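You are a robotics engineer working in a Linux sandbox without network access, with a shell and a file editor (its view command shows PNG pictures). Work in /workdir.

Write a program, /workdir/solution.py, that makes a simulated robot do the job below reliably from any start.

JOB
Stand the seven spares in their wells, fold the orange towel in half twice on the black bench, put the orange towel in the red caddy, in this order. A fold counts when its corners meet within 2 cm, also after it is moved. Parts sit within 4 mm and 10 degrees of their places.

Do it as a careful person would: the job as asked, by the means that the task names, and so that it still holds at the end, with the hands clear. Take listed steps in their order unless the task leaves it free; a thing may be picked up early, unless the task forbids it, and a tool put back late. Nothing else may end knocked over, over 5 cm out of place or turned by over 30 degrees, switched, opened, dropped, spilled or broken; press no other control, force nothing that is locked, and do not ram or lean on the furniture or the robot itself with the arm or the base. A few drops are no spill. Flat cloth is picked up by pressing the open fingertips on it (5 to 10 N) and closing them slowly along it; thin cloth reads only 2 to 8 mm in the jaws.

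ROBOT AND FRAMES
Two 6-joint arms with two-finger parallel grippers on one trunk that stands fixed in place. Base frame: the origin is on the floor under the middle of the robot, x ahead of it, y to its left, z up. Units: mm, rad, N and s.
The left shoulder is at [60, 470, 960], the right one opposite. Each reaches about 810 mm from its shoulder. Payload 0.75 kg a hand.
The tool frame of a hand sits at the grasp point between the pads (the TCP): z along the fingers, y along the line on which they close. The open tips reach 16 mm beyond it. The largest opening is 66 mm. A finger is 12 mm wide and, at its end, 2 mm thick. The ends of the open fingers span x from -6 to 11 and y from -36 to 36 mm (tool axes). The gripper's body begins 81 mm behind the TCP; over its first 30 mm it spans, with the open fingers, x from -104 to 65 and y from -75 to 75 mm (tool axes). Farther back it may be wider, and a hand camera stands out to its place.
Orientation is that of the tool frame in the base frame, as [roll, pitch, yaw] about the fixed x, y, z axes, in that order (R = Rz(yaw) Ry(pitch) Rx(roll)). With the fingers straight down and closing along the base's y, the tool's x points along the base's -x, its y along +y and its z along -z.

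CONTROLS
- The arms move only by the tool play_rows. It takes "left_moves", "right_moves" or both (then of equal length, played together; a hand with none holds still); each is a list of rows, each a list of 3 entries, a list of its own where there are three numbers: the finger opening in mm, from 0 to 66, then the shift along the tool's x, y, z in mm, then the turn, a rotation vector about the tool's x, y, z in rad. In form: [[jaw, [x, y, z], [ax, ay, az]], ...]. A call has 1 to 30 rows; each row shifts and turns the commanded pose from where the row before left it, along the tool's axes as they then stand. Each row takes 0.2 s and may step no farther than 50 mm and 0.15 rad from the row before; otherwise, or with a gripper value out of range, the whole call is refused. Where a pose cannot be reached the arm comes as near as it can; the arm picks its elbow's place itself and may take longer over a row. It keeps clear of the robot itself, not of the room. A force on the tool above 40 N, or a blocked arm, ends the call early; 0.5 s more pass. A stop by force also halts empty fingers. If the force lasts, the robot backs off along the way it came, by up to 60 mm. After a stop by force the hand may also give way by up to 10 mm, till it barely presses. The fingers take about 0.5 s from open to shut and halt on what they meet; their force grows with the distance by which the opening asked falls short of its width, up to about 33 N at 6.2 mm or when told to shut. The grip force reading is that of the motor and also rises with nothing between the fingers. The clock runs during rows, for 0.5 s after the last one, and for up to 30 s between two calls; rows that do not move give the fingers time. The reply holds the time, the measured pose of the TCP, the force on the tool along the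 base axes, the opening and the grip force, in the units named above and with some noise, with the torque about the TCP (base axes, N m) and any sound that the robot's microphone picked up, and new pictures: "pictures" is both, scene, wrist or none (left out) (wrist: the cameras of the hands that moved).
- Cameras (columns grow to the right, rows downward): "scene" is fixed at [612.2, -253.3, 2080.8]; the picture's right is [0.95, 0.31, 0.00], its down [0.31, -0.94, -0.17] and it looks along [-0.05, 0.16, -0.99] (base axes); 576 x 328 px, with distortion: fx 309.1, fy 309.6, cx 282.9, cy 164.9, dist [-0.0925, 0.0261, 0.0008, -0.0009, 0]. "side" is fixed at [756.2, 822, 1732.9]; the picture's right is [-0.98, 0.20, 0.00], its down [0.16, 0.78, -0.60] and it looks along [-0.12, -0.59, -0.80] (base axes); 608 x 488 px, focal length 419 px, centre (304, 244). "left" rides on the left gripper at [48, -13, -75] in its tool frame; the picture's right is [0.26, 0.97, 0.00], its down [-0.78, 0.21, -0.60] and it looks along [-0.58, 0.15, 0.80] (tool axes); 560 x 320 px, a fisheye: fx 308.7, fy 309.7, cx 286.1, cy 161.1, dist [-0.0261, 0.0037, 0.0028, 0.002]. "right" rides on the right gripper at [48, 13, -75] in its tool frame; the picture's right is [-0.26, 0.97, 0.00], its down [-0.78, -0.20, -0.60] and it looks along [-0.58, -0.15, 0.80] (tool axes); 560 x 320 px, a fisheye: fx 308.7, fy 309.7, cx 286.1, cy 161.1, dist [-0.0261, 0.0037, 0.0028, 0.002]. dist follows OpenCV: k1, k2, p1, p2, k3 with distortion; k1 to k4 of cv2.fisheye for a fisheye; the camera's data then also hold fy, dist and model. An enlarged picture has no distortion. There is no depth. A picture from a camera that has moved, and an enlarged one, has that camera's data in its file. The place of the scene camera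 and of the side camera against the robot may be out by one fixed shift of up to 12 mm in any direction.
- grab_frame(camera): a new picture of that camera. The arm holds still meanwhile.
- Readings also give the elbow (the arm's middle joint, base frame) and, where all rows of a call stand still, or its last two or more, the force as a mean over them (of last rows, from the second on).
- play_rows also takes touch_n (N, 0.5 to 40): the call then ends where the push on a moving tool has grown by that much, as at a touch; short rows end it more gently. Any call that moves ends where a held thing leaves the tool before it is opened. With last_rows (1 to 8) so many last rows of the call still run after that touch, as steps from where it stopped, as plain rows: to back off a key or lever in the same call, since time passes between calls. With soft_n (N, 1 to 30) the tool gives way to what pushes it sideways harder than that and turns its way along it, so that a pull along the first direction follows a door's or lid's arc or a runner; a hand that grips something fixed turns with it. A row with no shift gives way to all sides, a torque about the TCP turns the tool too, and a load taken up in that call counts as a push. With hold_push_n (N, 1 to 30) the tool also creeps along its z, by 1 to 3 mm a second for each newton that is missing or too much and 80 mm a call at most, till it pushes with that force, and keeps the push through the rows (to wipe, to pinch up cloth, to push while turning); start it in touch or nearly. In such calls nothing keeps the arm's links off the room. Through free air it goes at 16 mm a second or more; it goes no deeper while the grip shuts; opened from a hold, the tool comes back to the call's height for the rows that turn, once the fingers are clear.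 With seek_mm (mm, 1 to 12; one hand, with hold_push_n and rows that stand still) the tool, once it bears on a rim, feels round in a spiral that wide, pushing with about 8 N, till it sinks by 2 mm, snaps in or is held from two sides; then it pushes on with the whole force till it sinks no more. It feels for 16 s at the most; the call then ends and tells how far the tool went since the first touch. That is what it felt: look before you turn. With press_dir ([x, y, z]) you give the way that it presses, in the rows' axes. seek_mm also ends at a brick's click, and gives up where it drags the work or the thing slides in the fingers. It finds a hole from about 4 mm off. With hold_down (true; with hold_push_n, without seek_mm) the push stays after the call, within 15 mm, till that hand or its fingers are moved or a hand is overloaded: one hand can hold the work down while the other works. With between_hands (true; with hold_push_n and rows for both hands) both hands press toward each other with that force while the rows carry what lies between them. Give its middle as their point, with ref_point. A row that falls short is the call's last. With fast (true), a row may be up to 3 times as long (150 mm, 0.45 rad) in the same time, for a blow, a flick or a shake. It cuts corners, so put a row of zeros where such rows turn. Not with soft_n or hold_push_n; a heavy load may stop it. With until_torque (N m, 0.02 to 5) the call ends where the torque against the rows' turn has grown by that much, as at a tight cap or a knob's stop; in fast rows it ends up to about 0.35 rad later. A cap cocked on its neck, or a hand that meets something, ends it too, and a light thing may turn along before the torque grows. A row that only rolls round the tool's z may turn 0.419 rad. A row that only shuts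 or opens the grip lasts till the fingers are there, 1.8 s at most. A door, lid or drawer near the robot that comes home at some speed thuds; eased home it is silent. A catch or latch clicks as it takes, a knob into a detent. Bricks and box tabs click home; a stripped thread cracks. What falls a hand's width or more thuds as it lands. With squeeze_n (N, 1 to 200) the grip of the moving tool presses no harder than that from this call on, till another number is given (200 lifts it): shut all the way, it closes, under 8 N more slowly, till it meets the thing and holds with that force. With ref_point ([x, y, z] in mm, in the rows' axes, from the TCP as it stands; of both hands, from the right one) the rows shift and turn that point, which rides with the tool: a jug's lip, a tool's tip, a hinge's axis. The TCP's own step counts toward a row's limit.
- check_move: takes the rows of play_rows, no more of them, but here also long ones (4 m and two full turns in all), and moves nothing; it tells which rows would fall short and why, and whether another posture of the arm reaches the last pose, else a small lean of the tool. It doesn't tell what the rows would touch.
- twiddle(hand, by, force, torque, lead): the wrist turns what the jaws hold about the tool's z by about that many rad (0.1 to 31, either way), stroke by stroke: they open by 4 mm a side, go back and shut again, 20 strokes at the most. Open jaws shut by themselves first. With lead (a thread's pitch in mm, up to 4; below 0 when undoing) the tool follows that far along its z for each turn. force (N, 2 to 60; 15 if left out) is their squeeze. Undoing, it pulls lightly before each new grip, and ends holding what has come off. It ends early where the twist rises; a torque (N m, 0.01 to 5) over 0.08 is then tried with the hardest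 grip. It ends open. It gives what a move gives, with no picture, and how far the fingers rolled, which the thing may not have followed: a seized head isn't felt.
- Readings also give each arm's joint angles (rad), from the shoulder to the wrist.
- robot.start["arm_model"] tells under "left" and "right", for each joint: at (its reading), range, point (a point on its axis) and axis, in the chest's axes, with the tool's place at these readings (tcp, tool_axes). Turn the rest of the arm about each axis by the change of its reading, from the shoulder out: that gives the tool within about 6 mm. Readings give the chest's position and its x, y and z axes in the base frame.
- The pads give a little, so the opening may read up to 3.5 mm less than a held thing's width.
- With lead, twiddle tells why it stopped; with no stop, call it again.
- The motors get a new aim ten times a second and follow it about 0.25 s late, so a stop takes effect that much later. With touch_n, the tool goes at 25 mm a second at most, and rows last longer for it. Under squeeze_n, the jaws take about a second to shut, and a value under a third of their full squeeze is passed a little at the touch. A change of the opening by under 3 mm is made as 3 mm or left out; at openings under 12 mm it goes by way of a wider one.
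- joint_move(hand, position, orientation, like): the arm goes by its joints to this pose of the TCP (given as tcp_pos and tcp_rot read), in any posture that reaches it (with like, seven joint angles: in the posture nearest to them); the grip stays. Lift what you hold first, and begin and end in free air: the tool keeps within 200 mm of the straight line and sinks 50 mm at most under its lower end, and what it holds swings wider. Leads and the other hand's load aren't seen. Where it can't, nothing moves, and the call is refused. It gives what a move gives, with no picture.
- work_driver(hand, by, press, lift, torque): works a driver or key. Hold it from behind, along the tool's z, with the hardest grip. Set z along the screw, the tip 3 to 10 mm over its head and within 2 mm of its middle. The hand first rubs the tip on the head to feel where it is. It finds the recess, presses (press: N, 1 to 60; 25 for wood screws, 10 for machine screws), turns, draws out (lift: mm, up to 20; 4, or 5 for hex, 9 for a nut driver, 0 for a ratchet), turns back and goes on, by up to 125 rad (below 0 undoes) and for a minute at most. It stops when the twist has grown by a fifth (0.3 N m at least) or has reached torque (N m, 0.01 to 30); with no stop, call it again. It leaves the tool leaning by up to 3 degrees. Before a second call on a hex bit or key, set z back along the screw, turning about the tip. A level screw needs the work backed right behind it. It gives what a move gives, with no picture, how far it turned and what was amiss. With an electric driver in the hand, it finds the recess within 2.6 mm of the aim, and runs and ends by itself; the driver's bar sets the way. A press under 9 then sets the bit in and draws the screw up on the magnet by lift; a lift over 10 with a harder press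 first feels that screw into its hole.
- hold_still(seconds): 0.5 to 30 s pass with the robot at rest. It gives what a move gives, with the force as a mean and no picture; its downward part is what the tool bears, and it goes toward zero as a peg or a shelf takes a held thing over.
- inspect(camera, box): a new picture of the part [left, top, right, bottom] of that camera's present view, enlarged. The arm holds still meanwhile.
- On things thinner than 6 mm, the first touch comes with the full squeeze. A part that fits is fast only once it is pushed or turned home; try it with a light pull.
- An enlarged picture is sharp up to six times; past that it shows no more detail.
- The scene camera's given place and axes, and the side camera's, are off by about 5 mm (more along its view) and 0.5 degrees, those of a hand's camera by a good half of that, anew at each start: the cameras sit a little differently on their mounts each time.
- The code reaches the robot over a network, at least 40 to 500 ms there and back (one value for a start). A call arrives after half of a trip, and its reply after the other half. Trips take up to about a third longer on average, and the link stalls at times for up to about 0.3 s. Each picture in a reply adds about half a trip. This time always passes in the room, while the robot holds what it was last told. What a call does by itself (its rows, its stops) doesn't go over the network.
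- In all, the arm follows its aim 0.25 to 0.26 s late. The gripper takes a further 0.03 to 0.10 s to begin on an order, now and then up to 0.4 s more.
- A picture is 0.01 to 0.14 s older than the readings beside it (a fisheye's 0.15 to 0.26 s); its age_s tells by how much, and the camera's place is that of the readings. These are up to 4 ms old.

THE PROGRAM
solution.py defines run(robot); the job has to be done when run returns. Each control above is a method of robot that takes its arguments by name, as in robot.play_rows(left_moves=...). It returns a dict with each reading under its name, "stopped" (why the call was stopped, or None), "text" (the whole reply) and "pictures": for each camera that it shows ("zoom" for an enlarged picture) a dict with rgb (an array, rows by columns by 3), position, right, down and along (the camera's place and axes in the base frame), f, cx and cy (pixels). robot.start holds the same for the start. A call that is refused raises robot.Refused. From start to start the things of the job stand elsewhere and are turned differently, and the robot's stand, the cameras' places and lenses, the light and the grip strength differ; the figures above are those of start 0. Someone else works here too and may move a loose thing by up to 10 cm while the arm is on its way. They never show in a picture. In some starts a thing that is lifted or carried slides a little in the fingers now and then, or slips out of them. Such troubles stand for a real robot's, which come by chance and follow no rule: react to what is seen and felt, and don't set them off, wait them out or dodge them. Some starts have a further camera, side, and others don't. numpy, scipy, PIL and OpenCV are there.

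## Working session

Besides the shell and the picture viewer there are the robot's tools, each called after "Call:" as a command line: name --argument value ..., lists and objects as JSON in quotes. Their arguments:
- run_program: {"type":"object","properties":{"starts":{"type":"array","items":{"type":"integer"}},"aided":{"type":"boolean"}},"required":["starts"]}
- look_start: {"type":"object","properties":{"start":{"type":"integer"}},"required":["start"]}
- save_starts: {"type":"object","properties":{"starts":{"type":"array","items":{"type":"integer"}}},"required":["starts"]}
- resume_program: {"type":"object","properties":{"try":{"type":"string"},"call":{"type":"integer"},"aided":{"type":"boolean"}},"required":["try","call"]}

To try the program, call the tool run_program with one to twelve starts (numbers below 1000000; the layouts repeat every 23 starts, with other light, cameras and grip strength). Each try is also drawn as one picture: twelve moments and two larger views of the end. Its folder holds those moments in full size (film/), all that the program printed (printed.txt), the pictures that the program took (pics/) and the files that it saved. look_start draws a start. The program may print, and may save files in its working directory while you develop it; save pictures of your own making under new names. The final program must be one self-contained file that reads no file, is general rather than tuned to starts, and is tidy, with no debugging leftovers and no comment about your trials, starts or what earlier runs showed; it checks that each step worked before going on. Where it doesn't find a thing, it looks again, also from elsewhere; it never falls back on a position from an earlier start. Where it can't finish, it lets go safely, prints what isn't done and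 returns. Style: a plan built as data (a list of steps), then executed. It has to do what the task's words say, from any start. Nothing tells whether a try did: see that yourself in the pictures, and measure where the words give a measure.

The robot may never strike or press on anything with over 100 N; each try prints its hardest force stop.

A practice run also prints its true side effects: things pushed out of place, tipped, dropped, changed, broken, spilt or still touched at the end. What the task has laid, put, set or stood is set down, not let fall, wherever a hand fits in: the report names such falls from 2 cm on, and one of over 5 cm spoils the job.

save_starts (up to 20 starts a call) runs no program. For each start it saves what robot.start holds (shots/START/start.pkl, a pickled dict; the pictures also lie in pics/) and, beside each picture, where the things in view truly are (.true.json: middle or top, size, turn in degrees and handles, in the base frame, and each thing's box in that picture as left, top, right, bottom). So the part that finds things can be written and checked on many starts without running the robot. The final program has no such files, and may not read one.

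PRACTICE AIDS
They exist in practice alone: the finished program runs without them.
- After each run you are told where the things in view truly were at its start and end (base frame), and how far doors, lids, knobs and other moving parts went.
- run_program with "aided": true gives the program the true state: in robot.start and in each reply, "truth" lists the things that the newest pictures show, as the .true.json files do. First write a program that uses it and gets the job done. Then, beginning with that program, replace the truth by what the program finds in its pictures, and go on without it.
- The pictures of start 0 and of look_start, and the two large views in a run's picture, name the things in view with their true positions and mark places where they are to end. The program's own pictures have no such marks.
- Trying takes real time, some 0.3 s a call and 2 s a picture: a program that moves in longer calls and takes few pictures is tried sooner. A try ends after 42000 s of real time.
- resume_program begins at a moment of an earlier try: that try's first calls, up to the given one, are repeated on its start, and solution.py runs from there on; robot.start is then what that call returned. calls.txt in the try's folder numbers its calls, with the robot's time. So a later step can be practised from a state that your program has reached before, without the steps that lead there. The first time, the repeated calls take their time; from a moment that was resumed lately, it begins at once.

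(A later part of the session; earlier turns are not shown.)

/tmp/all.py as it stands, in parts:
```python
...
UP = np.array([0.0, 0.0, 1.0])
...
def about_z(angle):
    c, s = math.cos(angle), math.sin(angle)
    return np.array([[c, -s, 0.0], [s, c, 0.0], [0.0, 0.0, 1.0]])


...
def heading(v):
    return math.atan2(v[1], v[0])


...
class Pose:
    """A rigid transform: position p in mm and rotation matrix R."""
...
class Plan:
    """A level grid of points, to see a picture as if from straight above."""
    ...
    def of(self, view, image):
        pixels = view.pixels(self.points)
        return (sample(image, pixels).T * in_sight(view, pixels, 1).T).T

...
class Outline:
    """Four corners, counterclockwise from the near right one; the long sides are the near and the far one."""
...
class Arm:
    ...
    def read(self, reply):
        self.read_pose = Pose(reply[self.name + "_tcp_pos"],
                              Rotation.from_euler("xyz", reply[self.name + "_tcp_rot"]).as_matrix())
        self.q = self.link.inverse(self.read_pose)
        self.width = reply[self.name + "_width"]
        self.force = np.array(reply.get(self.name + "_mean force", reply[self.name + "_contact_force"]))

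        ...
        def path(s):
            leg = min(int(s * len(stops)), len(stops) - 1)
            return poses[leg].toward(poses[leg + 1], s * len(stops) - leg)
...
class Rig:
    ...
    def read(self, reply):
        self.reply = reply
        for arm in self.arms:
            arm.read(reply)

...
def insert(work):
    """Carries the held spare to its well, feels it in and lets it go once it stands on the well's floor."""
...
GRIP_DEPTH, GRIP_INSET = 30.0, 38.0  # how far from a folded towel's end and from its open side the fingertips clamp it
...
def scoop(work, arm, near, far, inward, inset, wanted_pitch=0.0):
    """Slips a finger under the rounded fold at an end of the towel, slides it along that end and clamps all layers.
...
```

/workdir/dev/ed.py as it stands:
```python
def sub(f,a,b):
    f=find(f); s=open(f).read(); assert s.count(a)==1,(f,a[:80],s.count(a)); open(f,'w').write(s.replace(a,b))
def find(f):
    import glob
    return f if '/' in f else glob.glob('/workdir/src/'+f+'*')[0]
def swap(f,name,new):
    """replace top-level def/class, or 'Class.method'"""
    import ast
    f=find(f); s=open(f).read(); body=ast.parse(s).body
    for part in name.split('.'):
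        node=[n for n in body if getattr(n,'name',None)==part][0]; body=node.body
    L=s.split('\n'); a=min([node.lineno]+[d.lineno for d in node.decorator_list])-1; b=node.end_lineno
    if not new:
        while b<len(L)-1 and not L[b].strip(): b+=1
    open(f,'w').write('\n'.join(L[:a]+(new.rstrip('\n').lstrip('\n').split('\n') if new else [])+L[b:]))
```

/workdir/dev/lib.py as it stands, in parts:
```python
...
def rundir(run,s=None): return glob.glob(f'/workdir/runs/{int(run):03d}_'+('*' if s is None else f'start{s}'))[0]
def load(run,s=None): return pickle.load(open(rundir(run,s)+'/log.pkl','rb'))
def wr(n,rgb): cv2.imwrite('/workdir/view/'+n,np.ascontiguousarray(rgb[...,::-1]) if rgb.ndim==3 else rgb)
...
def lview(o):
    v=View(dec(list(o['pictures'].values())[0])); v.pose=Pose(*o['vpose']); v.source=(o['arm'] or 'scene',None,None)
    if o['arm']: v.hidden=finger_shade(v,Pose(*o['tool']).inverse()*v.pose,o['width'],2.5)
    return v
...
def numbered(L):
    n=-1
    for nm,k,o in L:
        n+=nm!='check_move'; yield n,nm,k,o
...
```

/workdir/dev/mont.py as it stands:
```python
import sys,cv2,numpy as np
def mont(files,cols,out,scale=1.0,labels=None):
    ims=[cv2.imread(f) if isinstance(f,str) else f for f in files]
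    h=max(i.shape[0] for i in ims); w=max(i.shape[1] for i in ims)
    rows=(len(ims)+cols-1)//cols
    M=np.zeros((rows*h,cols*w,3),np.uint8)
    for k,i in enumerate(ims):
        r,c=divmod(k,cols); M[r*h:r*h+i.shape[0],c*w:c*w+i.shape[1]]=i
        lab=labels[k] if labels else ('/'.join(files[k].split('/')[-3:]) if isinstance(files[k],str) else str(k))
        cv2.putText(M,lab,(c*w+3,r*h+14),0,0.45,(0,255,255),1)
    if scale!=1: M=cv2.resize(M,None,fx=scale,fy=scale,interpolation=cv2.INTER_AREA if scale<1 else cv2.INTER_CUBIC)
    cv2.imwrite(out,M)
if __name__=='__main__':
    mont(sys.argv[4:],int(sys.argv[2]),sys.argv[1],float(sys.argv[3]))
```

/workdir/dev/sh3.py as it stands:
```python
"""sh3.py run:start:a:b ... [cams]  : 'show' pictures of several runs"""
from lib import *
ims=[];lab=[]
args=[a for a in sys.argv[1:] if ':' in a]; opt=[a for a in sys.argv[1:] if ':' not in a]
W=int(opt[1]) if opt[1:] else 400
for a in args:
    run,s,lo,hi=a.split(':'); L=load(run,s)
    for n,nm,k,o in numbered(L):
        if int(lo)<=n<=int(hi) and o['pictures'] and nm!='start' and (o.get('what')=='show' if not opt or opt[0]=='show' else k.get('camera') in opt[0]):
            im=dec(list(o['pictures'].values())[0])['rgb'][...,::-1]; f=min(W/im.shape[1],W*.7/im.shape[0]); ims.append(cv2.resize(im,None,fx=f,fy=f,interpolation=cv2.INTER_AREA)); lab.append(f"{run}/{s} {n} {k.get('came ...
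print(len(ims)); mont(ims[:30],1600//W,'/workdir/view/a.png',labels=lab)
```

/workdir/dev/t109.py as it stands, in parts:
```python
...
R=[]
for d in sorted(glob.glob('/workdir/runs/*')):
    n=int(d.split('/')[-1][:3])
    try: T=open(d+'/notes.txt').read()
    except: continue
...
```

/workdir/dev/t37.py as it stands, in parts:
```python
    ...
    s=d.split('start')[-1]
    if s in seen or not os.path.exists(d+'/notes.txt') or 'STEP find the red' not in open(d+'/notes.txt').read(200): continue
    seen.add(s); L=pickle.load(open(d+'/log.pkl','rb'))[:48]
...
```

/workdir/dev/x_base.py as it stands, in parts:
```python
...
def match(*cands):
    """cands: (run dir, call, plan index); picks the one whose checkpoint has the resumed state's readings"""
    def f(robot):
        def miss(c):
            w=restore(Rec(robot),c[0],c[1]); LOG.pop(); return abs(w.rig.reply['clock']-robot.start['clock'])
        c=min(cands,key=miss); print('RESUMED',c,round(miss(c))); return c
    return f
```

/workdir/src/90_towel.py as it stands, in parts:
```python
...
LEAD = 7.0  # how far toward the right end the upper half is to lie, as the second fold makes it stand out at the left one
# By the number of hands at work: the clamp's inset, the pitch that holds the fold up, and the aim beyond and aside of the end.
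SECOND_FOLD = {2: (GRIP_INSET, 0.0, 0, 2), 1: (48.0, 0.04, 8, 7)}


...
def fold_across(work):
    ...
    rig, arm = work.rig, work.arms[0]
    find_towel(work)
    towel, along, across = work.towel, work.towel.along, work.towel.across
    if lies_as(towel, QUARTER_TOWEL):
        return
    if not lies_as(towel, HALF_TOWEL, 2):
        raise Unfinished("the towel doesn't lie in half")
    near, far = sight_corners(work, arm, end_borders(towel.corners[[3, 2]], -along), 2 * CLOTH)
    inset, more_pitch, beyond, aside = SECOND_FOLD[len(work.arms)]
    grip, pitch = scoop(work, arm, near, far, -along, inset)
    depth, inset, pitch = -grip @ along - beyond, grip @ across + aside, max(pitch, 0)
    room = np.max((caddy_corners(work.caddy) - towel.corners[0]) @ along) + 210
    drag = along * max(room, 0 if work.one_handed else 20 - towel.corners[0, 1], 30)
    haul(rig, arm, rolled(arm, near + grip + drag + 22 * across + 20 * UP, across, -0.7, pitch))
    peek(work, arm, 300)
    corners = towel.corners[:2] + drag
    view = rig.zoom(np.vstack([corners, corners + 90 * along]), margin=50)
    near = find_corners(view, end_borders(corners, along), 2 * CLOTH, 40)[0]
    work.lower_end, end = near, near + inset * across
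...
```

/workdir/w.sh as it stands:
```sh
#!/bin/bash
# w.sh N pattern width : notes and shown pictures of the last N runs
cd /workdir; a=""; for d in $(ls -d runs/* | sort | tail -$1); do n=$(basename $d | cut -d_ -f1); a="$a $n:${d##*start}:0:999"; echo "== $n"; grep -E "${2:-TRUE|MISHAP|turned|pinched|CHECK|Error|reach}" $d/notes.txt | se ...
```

```bash
cd /workdir; ./w.sh 2 "TRUE|roll|laid|clamped|MISHAP|reach" 266
```

```text
== 169
[568] TRUE ((319 -180 6) (328 -172 1) (378 219 1) (363 215 7)) 0.49 gaps (12 16 394 397 403 389)
[578] clamped [-1.8 1.8 -6.9] 4.90
[581] roll,pitch -0.72 -0.00
[585] roll,pitch -0.65 -0.01
[590] roll,pitch 0.24 -0.00
[591] laid 33.91 51.91 [ 3.9 -0.1 2.9] 4.90
[594] roll,pitch -0.00 0.01
[600] TRUE ((332 24 6) (342 22 1) (335 35 19) (334 25 12)) 0.27 gaps (10 10 15 2 11 9)
== 170
[642] TRUE ((347 -133 6) (351 -130 1) (324 267 1) (318 264 5)) 0.50 gaps (5 7 398 398 401 395)
[652] clamped [-5.2 2.2 -4.6] 4.70
[655] roll,pitch -0.71 -0.02
[659] roll,pitch -0.65 -0.01
[664] roll,pitch 0.25 -0.00
[665] laid 31.10 33.87 [-0.5 -1.5 1.3] 4.30
[668] roll,pitch -0.00 0.00
[674] TRUE ((309 40 6) (314 41 0) (303 47 17) (306 37 13)) 0.28 gaps (5 10 13 4 9 9)
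28
```

View /workdir/view/a.png

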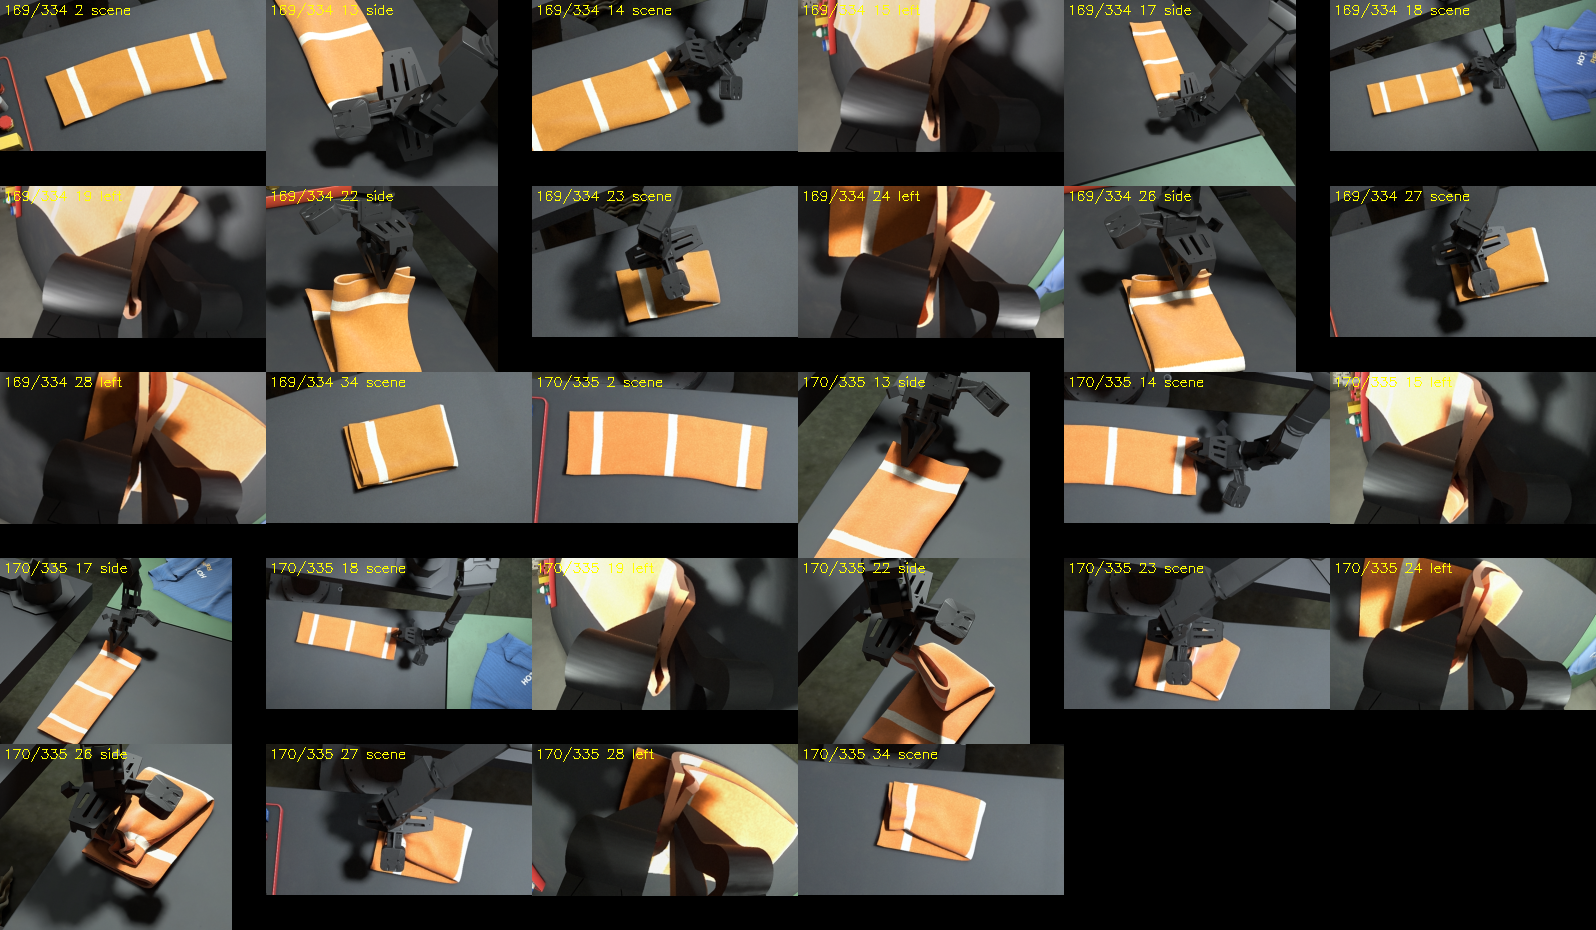

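```bash
cd /workdir/dev; cat > t111.py <<'E'
from lib import *
ims=[];lab=[]
for d in sorted(glob.glob('/workdir/runs/*')):
    n=int(d.split('/')[-1][:3])
    if not int(sys.argv[1])<=n<=int(sys.argv[-1]): continue
    try: T=open(d+'/notes.txt').read()
    except: continue
    m=re.search(r'dragged (\S+)\n(?:.*\n){1,12}?\[\d+\] laid (\S+) (\S+).*\n(?:.*\n){0,3}?\[(\d+)\] towel',T)
    if not m: continue
    base=int(re.match(r'\[(\d+)',T)[1]) if 'STEP find the red' not in T else 0
    for k,nm,kw,o in numbered(pickle.load(open(d+'/log.pkl','rb'))):
        if k+base==int(m[4]) and o['pictures']:
            v=lview(o); c=o['corners']; O=Outline(c); P=Plan(Pose(O.middle+UP*12,about_z(heading(O.along))),(125,90),1.25)
            ims.append(np.ascontiguousarray(P.of(v,v.rgb)[...,::-1]).astype(np.uint8)); lab.append('%s i%.0f d%.0f'%(d.split('/')[-1].replace('_start','/'),float(m[3]),float(m[1])))
print(len(ims)); mont(ims[-48:],8,'/workdir/view/a.png',labels=lab[-48:])
E
python3 t111.py 90 170
```

```text
Traceback (most recent call last):
  File "/workdir/dev/t111.py", line 11, in <module>
    for k,nm,kw,o in numbered(pickle.load(open(d+'/log.pkl','rb'))):
                                          ~~~~^^^^^^^^^^^^^^^^^^^
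FileNotFoundError: [Errno 2] No such file or directory: '/workdir/runs/090_start267/log.pkl'
```

View /workdir/view/a.png

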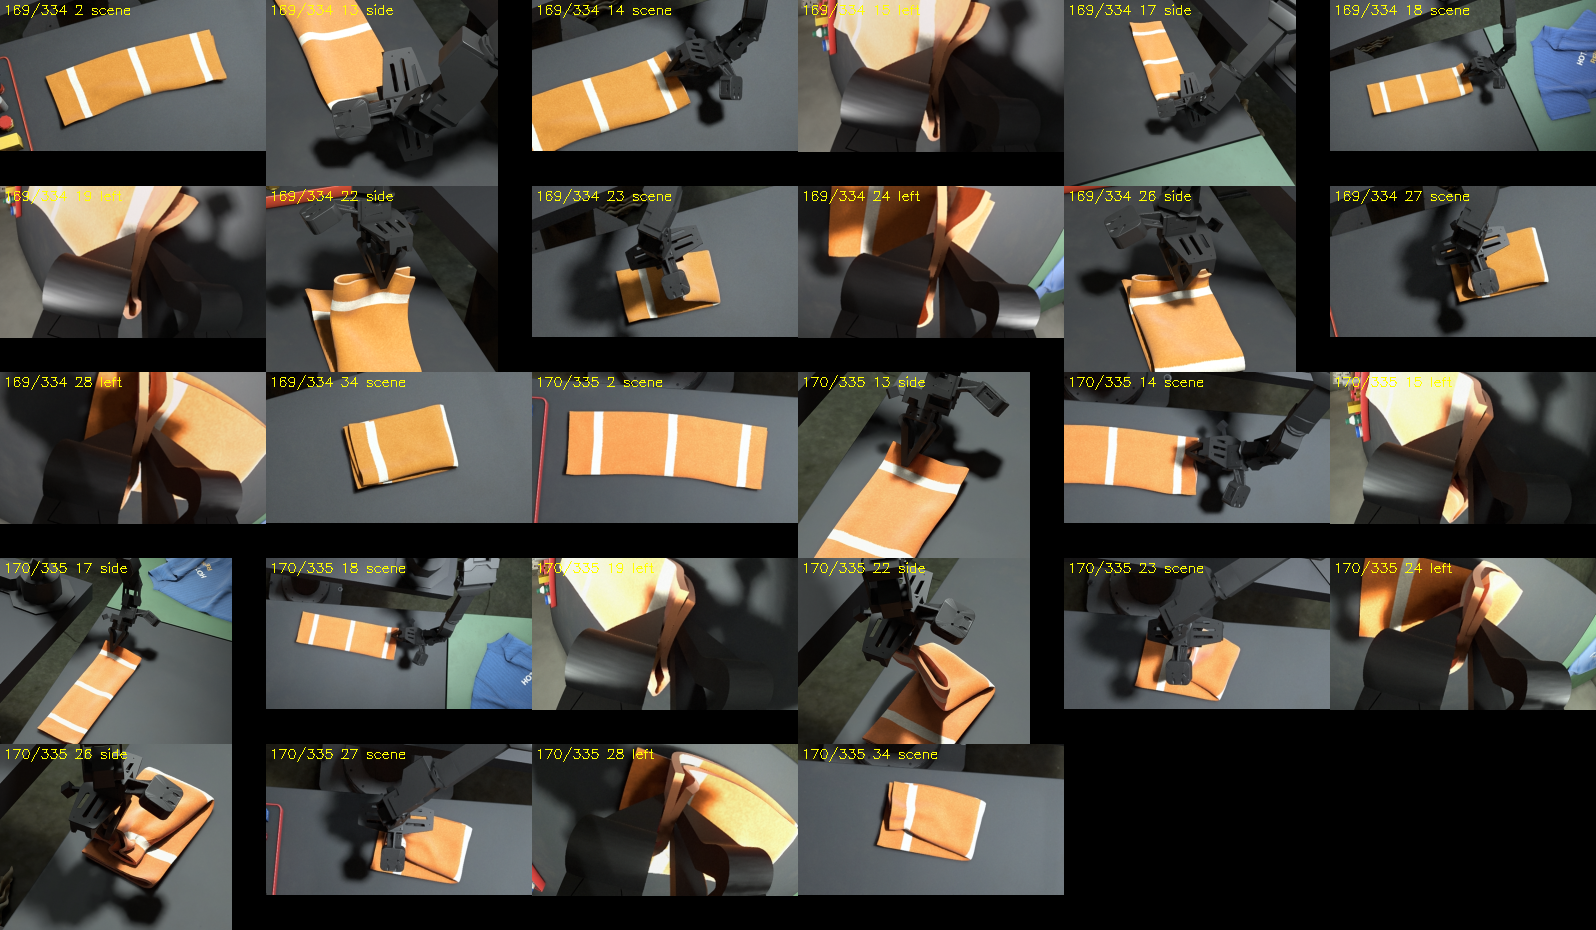

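```bash
cd /workdir/dev; sed -i "s/    if not m: continue/    if not m or not os.path.exists(d+'\/log.pkl'): continue/" t111.py; python3 t111.py 90 170; df -h /workdir | tail -1
```

```text
45
/dev/vda        252G   21G   62G  25% /
```

View /workdir/view/a.png

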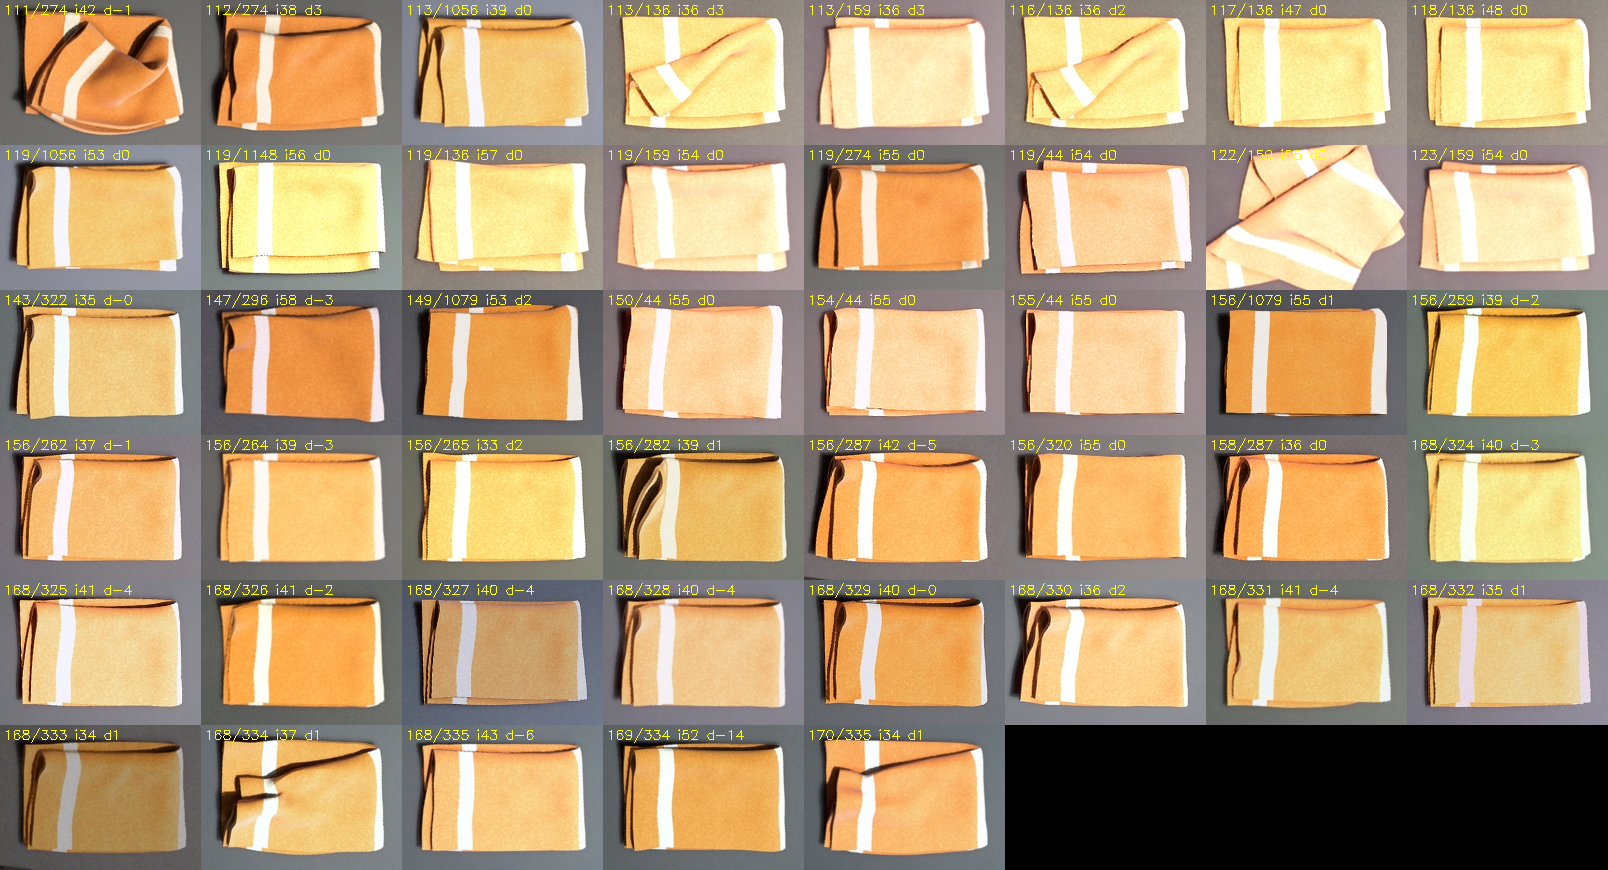

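```bash
cd /workdir; cat > /tmp/e.py <<'E'
import sys; sys.path.insert(0,'/workdir/dev')
from ed import *
sub('90','''# By the number of hands at work: the clamp's inset, the pitch that holds the fold up, and the aim beyond and aside of the end.
SECOND_FOLD = {2: (GRIP_INSET, 0.0, 0, 2), 1: (48.0, 0.04, 8, 7)}
''','''FOLD_INSET = 48.0  # how far from its open side the halved towel is clamped, so that neither side of it droops
# By the number of hands at work: the pitch that holds the fold up, and the aim beyond and aside of the lower end.
SECOND_FOLD = {2: (0.0, 1, 3), 1: (0.04, 8, 7)}
''')
sub('90','''    inset, more_pitch, beyond, aside = SECOND_FOLD[len(work.arms)]
    grip, pitch = scoop(work, arm, near, far, -along, inset)
''','''    more_pitch, beyond, aside = SECOND_FOLD[len(work.arms)]
    grip, pitch = scoop(work, arm, near, far, -along, FOLD_INSET)
''')
E
python3 /tmp/e.py; cat > dev/t112.py <<'E'
import glob,re,sys,numpy as np
for d in sorted(glob.glob('/workdir/runs/*')):
    n=int(d.split('/')[-1][:3])
    if not int(sys.argv[1])<=n<=int(sys.argv[-1]): continue
    if int(d.split('start')[1]) in (296,319,342,480,21,44,136,159,274,320,343,389,1056,1148,1079): continue
    try: T=open(d+'/notes.txt').read()
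    except: continue
    out=[]
    for m in re.finditer(r'towel \[([^\]]*)\].*\n.*TRUE (.*\)\)) (0\.\d+).*\n.*stagger (\S+) (\S+)|STEP (put)',T):
        if m[6]: out.append('PUT'); continue
        o=np.array(m[1].split(),float).reshape(4,2); c=np.array(re.findall(r'-?\d+',m[2]),float).reshape(4,3)
        al=o[2]+o[3]-o[0]-o[1]; al/=np.linalg.norm(al); v=o.mean(0)-c[1,:2]
        r=(c[[0,3,2],:2]-c[1,:2])@al*np.sign(al@v); P=np.linalg.norm(c[:,None,:2]-c[:,:2],axis=2).max()
        out.append('s%.0f/%.0f (%d,%d,%d) P%d'%(float(m[4]),float(m[5]),*np.round(r),round(P)))
    if len(out)>1: print(d.split('/')[-1].replace('_start','/'),' | '.join(out))
E
python3 dev/t112.py 85 170
```

```text
085/158 s8/0 (3,0,14) P15 | s11/0 (3,-7,8) P15 | s14/0 (2,-9,8) P17
086/158 s8/0 (3,0,14) P15 | s12/0 (2,-4,11) P16 | s14/0 (1,-8,9) P17 | s14/0 (0,-9,7) P16 | s14/0 (0,-9,7) P16 | s14/0 (1,-8,10) P18 | s14/0 (1,-7,9) P17 | s14/0 (0,-9,6) P16
087/251 s13/4 (0,4,12) P14 | s15/4 (7,10,14) P14 | s16/4 (11,11,14) P14 | s18/4 (11,12,15) P15 | PUT | s7/0 (-1,0,6) P11
087/257 s6/4 (1,-4,6) P10 | PUT | s6/0 (-1,-7,4) P10
087/259 s17/11 (2,-9,8) P17 | s12/5 (1,-7,5) P12 | s10/2 (4,-5,8) P13 | PUT | s16/0 (1,-13,6) P19 | s12/0 (2,-8,9) P17 | s12/0 (2,-8,8) P16
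087/261 s3/-0 (0,-1,4) P9 | PUT | s4/0 (-4,-5,0) P8
087/262 s12/4 (5,-8,8) P16 | s4/-5 (3,-3,6) P9 | PUT | s12/0 (2,-5,10) P15
087/263 s4/-0 (-3,-1,4) P8 | PUT | s8/0 (-6,1,10) P16
087/264 s17/13 (2,-13,4) P17 | s13/8 (1,-11,5) P16 | s13/6 (2,-11,6) P17 | s13/6 (2,-12,5) P17 | PUT | s15/0 (-1,-13,4) P18 | s12/0 (1,-10,6) P17 | s12/0 (1,-10,6) P17
087/265 s19/14 (3,-15,5) P21 | s15/10 (4,-12,5) P17 | s14/6 (12,-9,8) P22 | s14/6 (9,-11,5) P21 | PUT | s14/0 (4,-16,1) P20
090/267 s8/-0 (-5,1,4) P23 | PUT | s8/0 (-3,5,9) P26
090/271 s3/-2 (0,-9,1) P29 | PUT | s11/0 (-1,-13,-1) P30
090/275 s10/3 (2,-5,9) P39 | PUT | s6/0 (-3,-10,4) P49
090/277 s8/7 (1,-10,2) P29 | PUT | s0/0 (0,-13,1) P34
093/278 s8/2 (2,0,11) P15 | PUT | s10/0 (-1,-5,7) P12
093/279 s14/7 (2,-3,11) P14 | s9/-1 (3,0,9) P9 | PUT | s12/0 (0,-2,11) P13
093/280 s6/2 (1,-2,8) P11 | PUT | s7/0 (0,-5,7) P13
093/281 s10/6 (1,-2,8) P10 | s6/-1 (2,0,6) P6 | PUT | s9/0 (-2,-7,3) P11
093/282 s12/8 (3,-6,10) P16 | s8/3 (2,-7,8) P15 | PUT | s13/0 (0,-12,4) P16
093/283 s15/7 (2,-1,12) P14 | s8/-1 (4,3,12) P15 | PUT | s10/0 (0,-1,8) P10
093/284 s11/8 (1,-9,3) P12 | s5/-1 (2,-2,6) P11 | PUT | s8/0 (0,-10,1) P11
093/285 s14/7 (3,-7,8) P15 | s8/-1 (2,-3,4) P8 | PUT | s14/0 (-2,-8,4) P13
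093/286 s10/6 (2,-5,8) P13 | s4/-3 (4,3,9) P11 | PUT | s9/0 (1,-3,7) P10
093/287 s12/13 (1,-12,5) P17 | s9/9 (1,-12,5) P17 | PUT | s12/0 (1,-14,3) P18
141/287 s12/0 (1,-14,3) P18 | s12/0 (-3,-19,-1) P20 | s12/0 (-5,-22,-4) P22
142/287 s2/2 (-1,0,5) P7 | PUT | s3/0 (-3,-5,1) P8
143/322 s13/10 (1,-11,6) P18 | s8/4 (4,-6,8) P16 | PUT | s14/0 (1,-13,4) P17
156/259 s6/1 (-3,-4,2) P7 | PUT | s8/0 (-6,-9,-2) P9
156/262 s4/-2 (-1,0,6) P8 | PUT | s7/0 (-4,-3,3) P9
156/264 s12/5 (0,-3,8) P13 | s6/-4 (3,2,9) P16 | PUT | s4/0 (1,-1,6) P7
156/265 s7/4 (-1,-4,3) P9 | PUT | s10/0 (-3,-10,3) P13
156/282 s10/2 (-1,1,12) P13 | s4/-5 (0,1,8) P8 | PUT | s4/0 (-1,-4,3) P7
156/287 s16/12 (5,-22,-3) P27 | s16/11 (5,-20,-2) P25 | s14/9 (4,-20,-4) P24 | s8/3 (4,-7,-4) P12 | PUT | s12/0 (3,-21,-7) P24
158/287 s13/7 (-1,-9,7) P16 | s10/2 (0,-9,6) P15 | PUT | s11/0 (-1,-9,5) P14
168/324 s10/2 (0,1,10) P19 | PUT | s6/0 (2,1,8) P12
168/325 s10/-1 (1,1,11) P12 | PUT | s14/0 (-1,-2,11) P13
168/326 s10/2 (0,0,8) P11 | PUT | s10/0 (0,-2,8) P10
168/327 s10/0 (-4,1,5) P11 | s4/-9 (-1,1,4) P8 | PUT | s9/0 (-1,1,3) P10
168/328 s10/4 (0,-4,10) P14 | s8/0 (4,3,10) P14 | PUT | s9/0 (-1,-4,5) P9
168/329 s8/1 (-2,1,9) P13 | PUT | s6/0 (-3,-2,6) P13
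168/330 s12/7 (1,-10,7) P17 | s10/4 (3,-8,8) P16 | PUT | s13/0 (0,-10,7) P17
168/331 s10/3 (-3,-5,3) P14 | PUT | s9/0 (-2,-5,7) P14
168/332 s8/-1 (-2,1,7) P9 | PUT | s8/0 (-6,-4,1) P7
168/333 s8/3 (-3,0,5) P7 | PUT | s8/0 (-2,-1,4) P6
168/334 s6/-3 (-5,-3,3) P13 | PUT
168/335 s13/6 (1,-4,9) P13 | s12/2 (6,5,12) P14 | s19/2 (29,30,25) P31 | s18/1 (28,28,24) P29 | PUT | s5/0 (31,34,19) P34
```

```bash
cd /workdir; ls; ls src; wc -l src/*; cat src/95_plan.py; cat r.sh w.sh
```

```text
__pycache__
dev
f.sh
g.sh
m.sh
mk.sh
n.sh
o.sh
pics
r.sh
runs
shots
solution.py
src
start0
v.sh
view
w.sh
z.sh
00_head.py
10_geometry.py
20_edges.py
30_caddy.py
35_spares.py
37_spotting.py
38_cloth.py
40_fingers.py
50_kinematics.py
60_survey.py
70_rig.py
80_scene.py
82_stock.py
84_hops.py
86_handling.py
88_cloth_handling.py
90_towel.py
95_plan.py
    19 src/00_head.py
   173 src/10_geometry.py
   147 src/20_edges.py
   103 src/30_caddy.py
   148 src/35_spares.py
   156 src/37_spotting.py
   186 src/38_cloth.py
    43 src/40_fingers.py
    62 src/50_kinematics.py
   127 src/60_survey.py
   312 src/70_rig.py
   155 src/80_scene.py
   168 src/82_stock.py
   150 src/84_hops.py
   324 src/86_handling.py
   209 src/88_cloth_handling.py
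   335 src/90_towel.py
    64 src/95_plan.py
  2881 total
# ---------------------------------------------------------------- the plan

TRIES = 10
Step = collections.namedtuple("Step", "what action arguments", defaults=[()])

PLAN = [
    Step("find the red caddy", find_caddy),
    Step("find the bench and the towel", find_bench),
    Step("calibrate the arms by the caddy", calibrate_arms),
    *[Step(f"stand the {name} in its well", seat_spare, (name,)) for name in SPARES],
    Step("check that all spares stand in their wells", check_seats),
    Step("fold the towel in half along its length", fold_along),
    Step("match the halved towel's corners", match_corners),
    Step("fold the towel in half across", fold_across),
    Step("square the towel's corners", square_corners, (10, 10, 11)),
    Step("put the towel in the caddy", stow_towel),
    Step("square the towel's corners in the caddy", square_corners, (14.7, 14.7)),
    Step("check that the spares still stand in their wells", check_spares_stayed),
]


def free_hands(work):
    """Puts down what is held, opens the hands and lifts them clear."""
    holding = [arm for arm in work.arms if arm.least_width]
    if holding and work.held:
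        lay_aside(work)
    elif holding:
        with contextlib.suppress(Mishap):
            lower_towel(work, holding)
    work.held = None
    for arm in work.arms:
        if arm.jaw < arm.width + 3:
            work.rig.grip([arm], min(max(arm.width + 2 * FINGER_GAP, 30), OPEN), 2)
    for arm in work.arms:
        rise(work, arm)


def carry_out(work, step):
    """Does a step; after a mishap, frees the hands and tries it again."""
    for work.attempt in range(TRIES):
        try:
            if work.attempt:
                free_hands(work)
            return step.action(work, *step.arguments)
        except (Mishap, ValueError, cv2.error, work.rig.robot.Refused) as mishap:
            note("MISHAP", step.what, mishap)
            print(f"While trying to {step.what}: {mishap}")
    raise Unfinished(f"it went wrong {TRIES} times")


def run(robot):
    work = Workplace(robot)
    for index, step in enumerate(PLAN):
        try:
            carry_out(work, step)
        except Unfinished as reason:
            with contextlib.suppress(Unfinished, Mishap, robot.Refused):
                free_hands(work)
                work.rig.park(*work.rig.arms)
            print(f"Stopped: {reason}. Not done: {'; '.join(step.what for step in PLAN[index:])}.")
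            return
    print("The job is done.")


#!/bin/bash
cd /workdir; ./mk.sh y7.py "TRIES=2;SHOW=2;peek=lambda w,arm,rad=70:rad>=100 and show(w,arm.pose(UP*16),max(rad,150));$1" && wc -l solution.py
#!/bin/bash
# w.sh N pattern width : notes and shown pictures of the last N runs
cd /workdir; a=""; for d in $(ls -d runs/* | sort | tail -$1); do n=$(basename $d | cut -d_ -f1); a="$a $n:${d##*start}:0:999"; echo "== $n"; grep -E "${2:-TRUE|MISHAP|turned|pinched|CHECK|Error|reach}" $d/notes.txt | sed 's/  */ /g' | cut -c1-130; done; python3 dev/sh3.py $a show ${3:-266}
```

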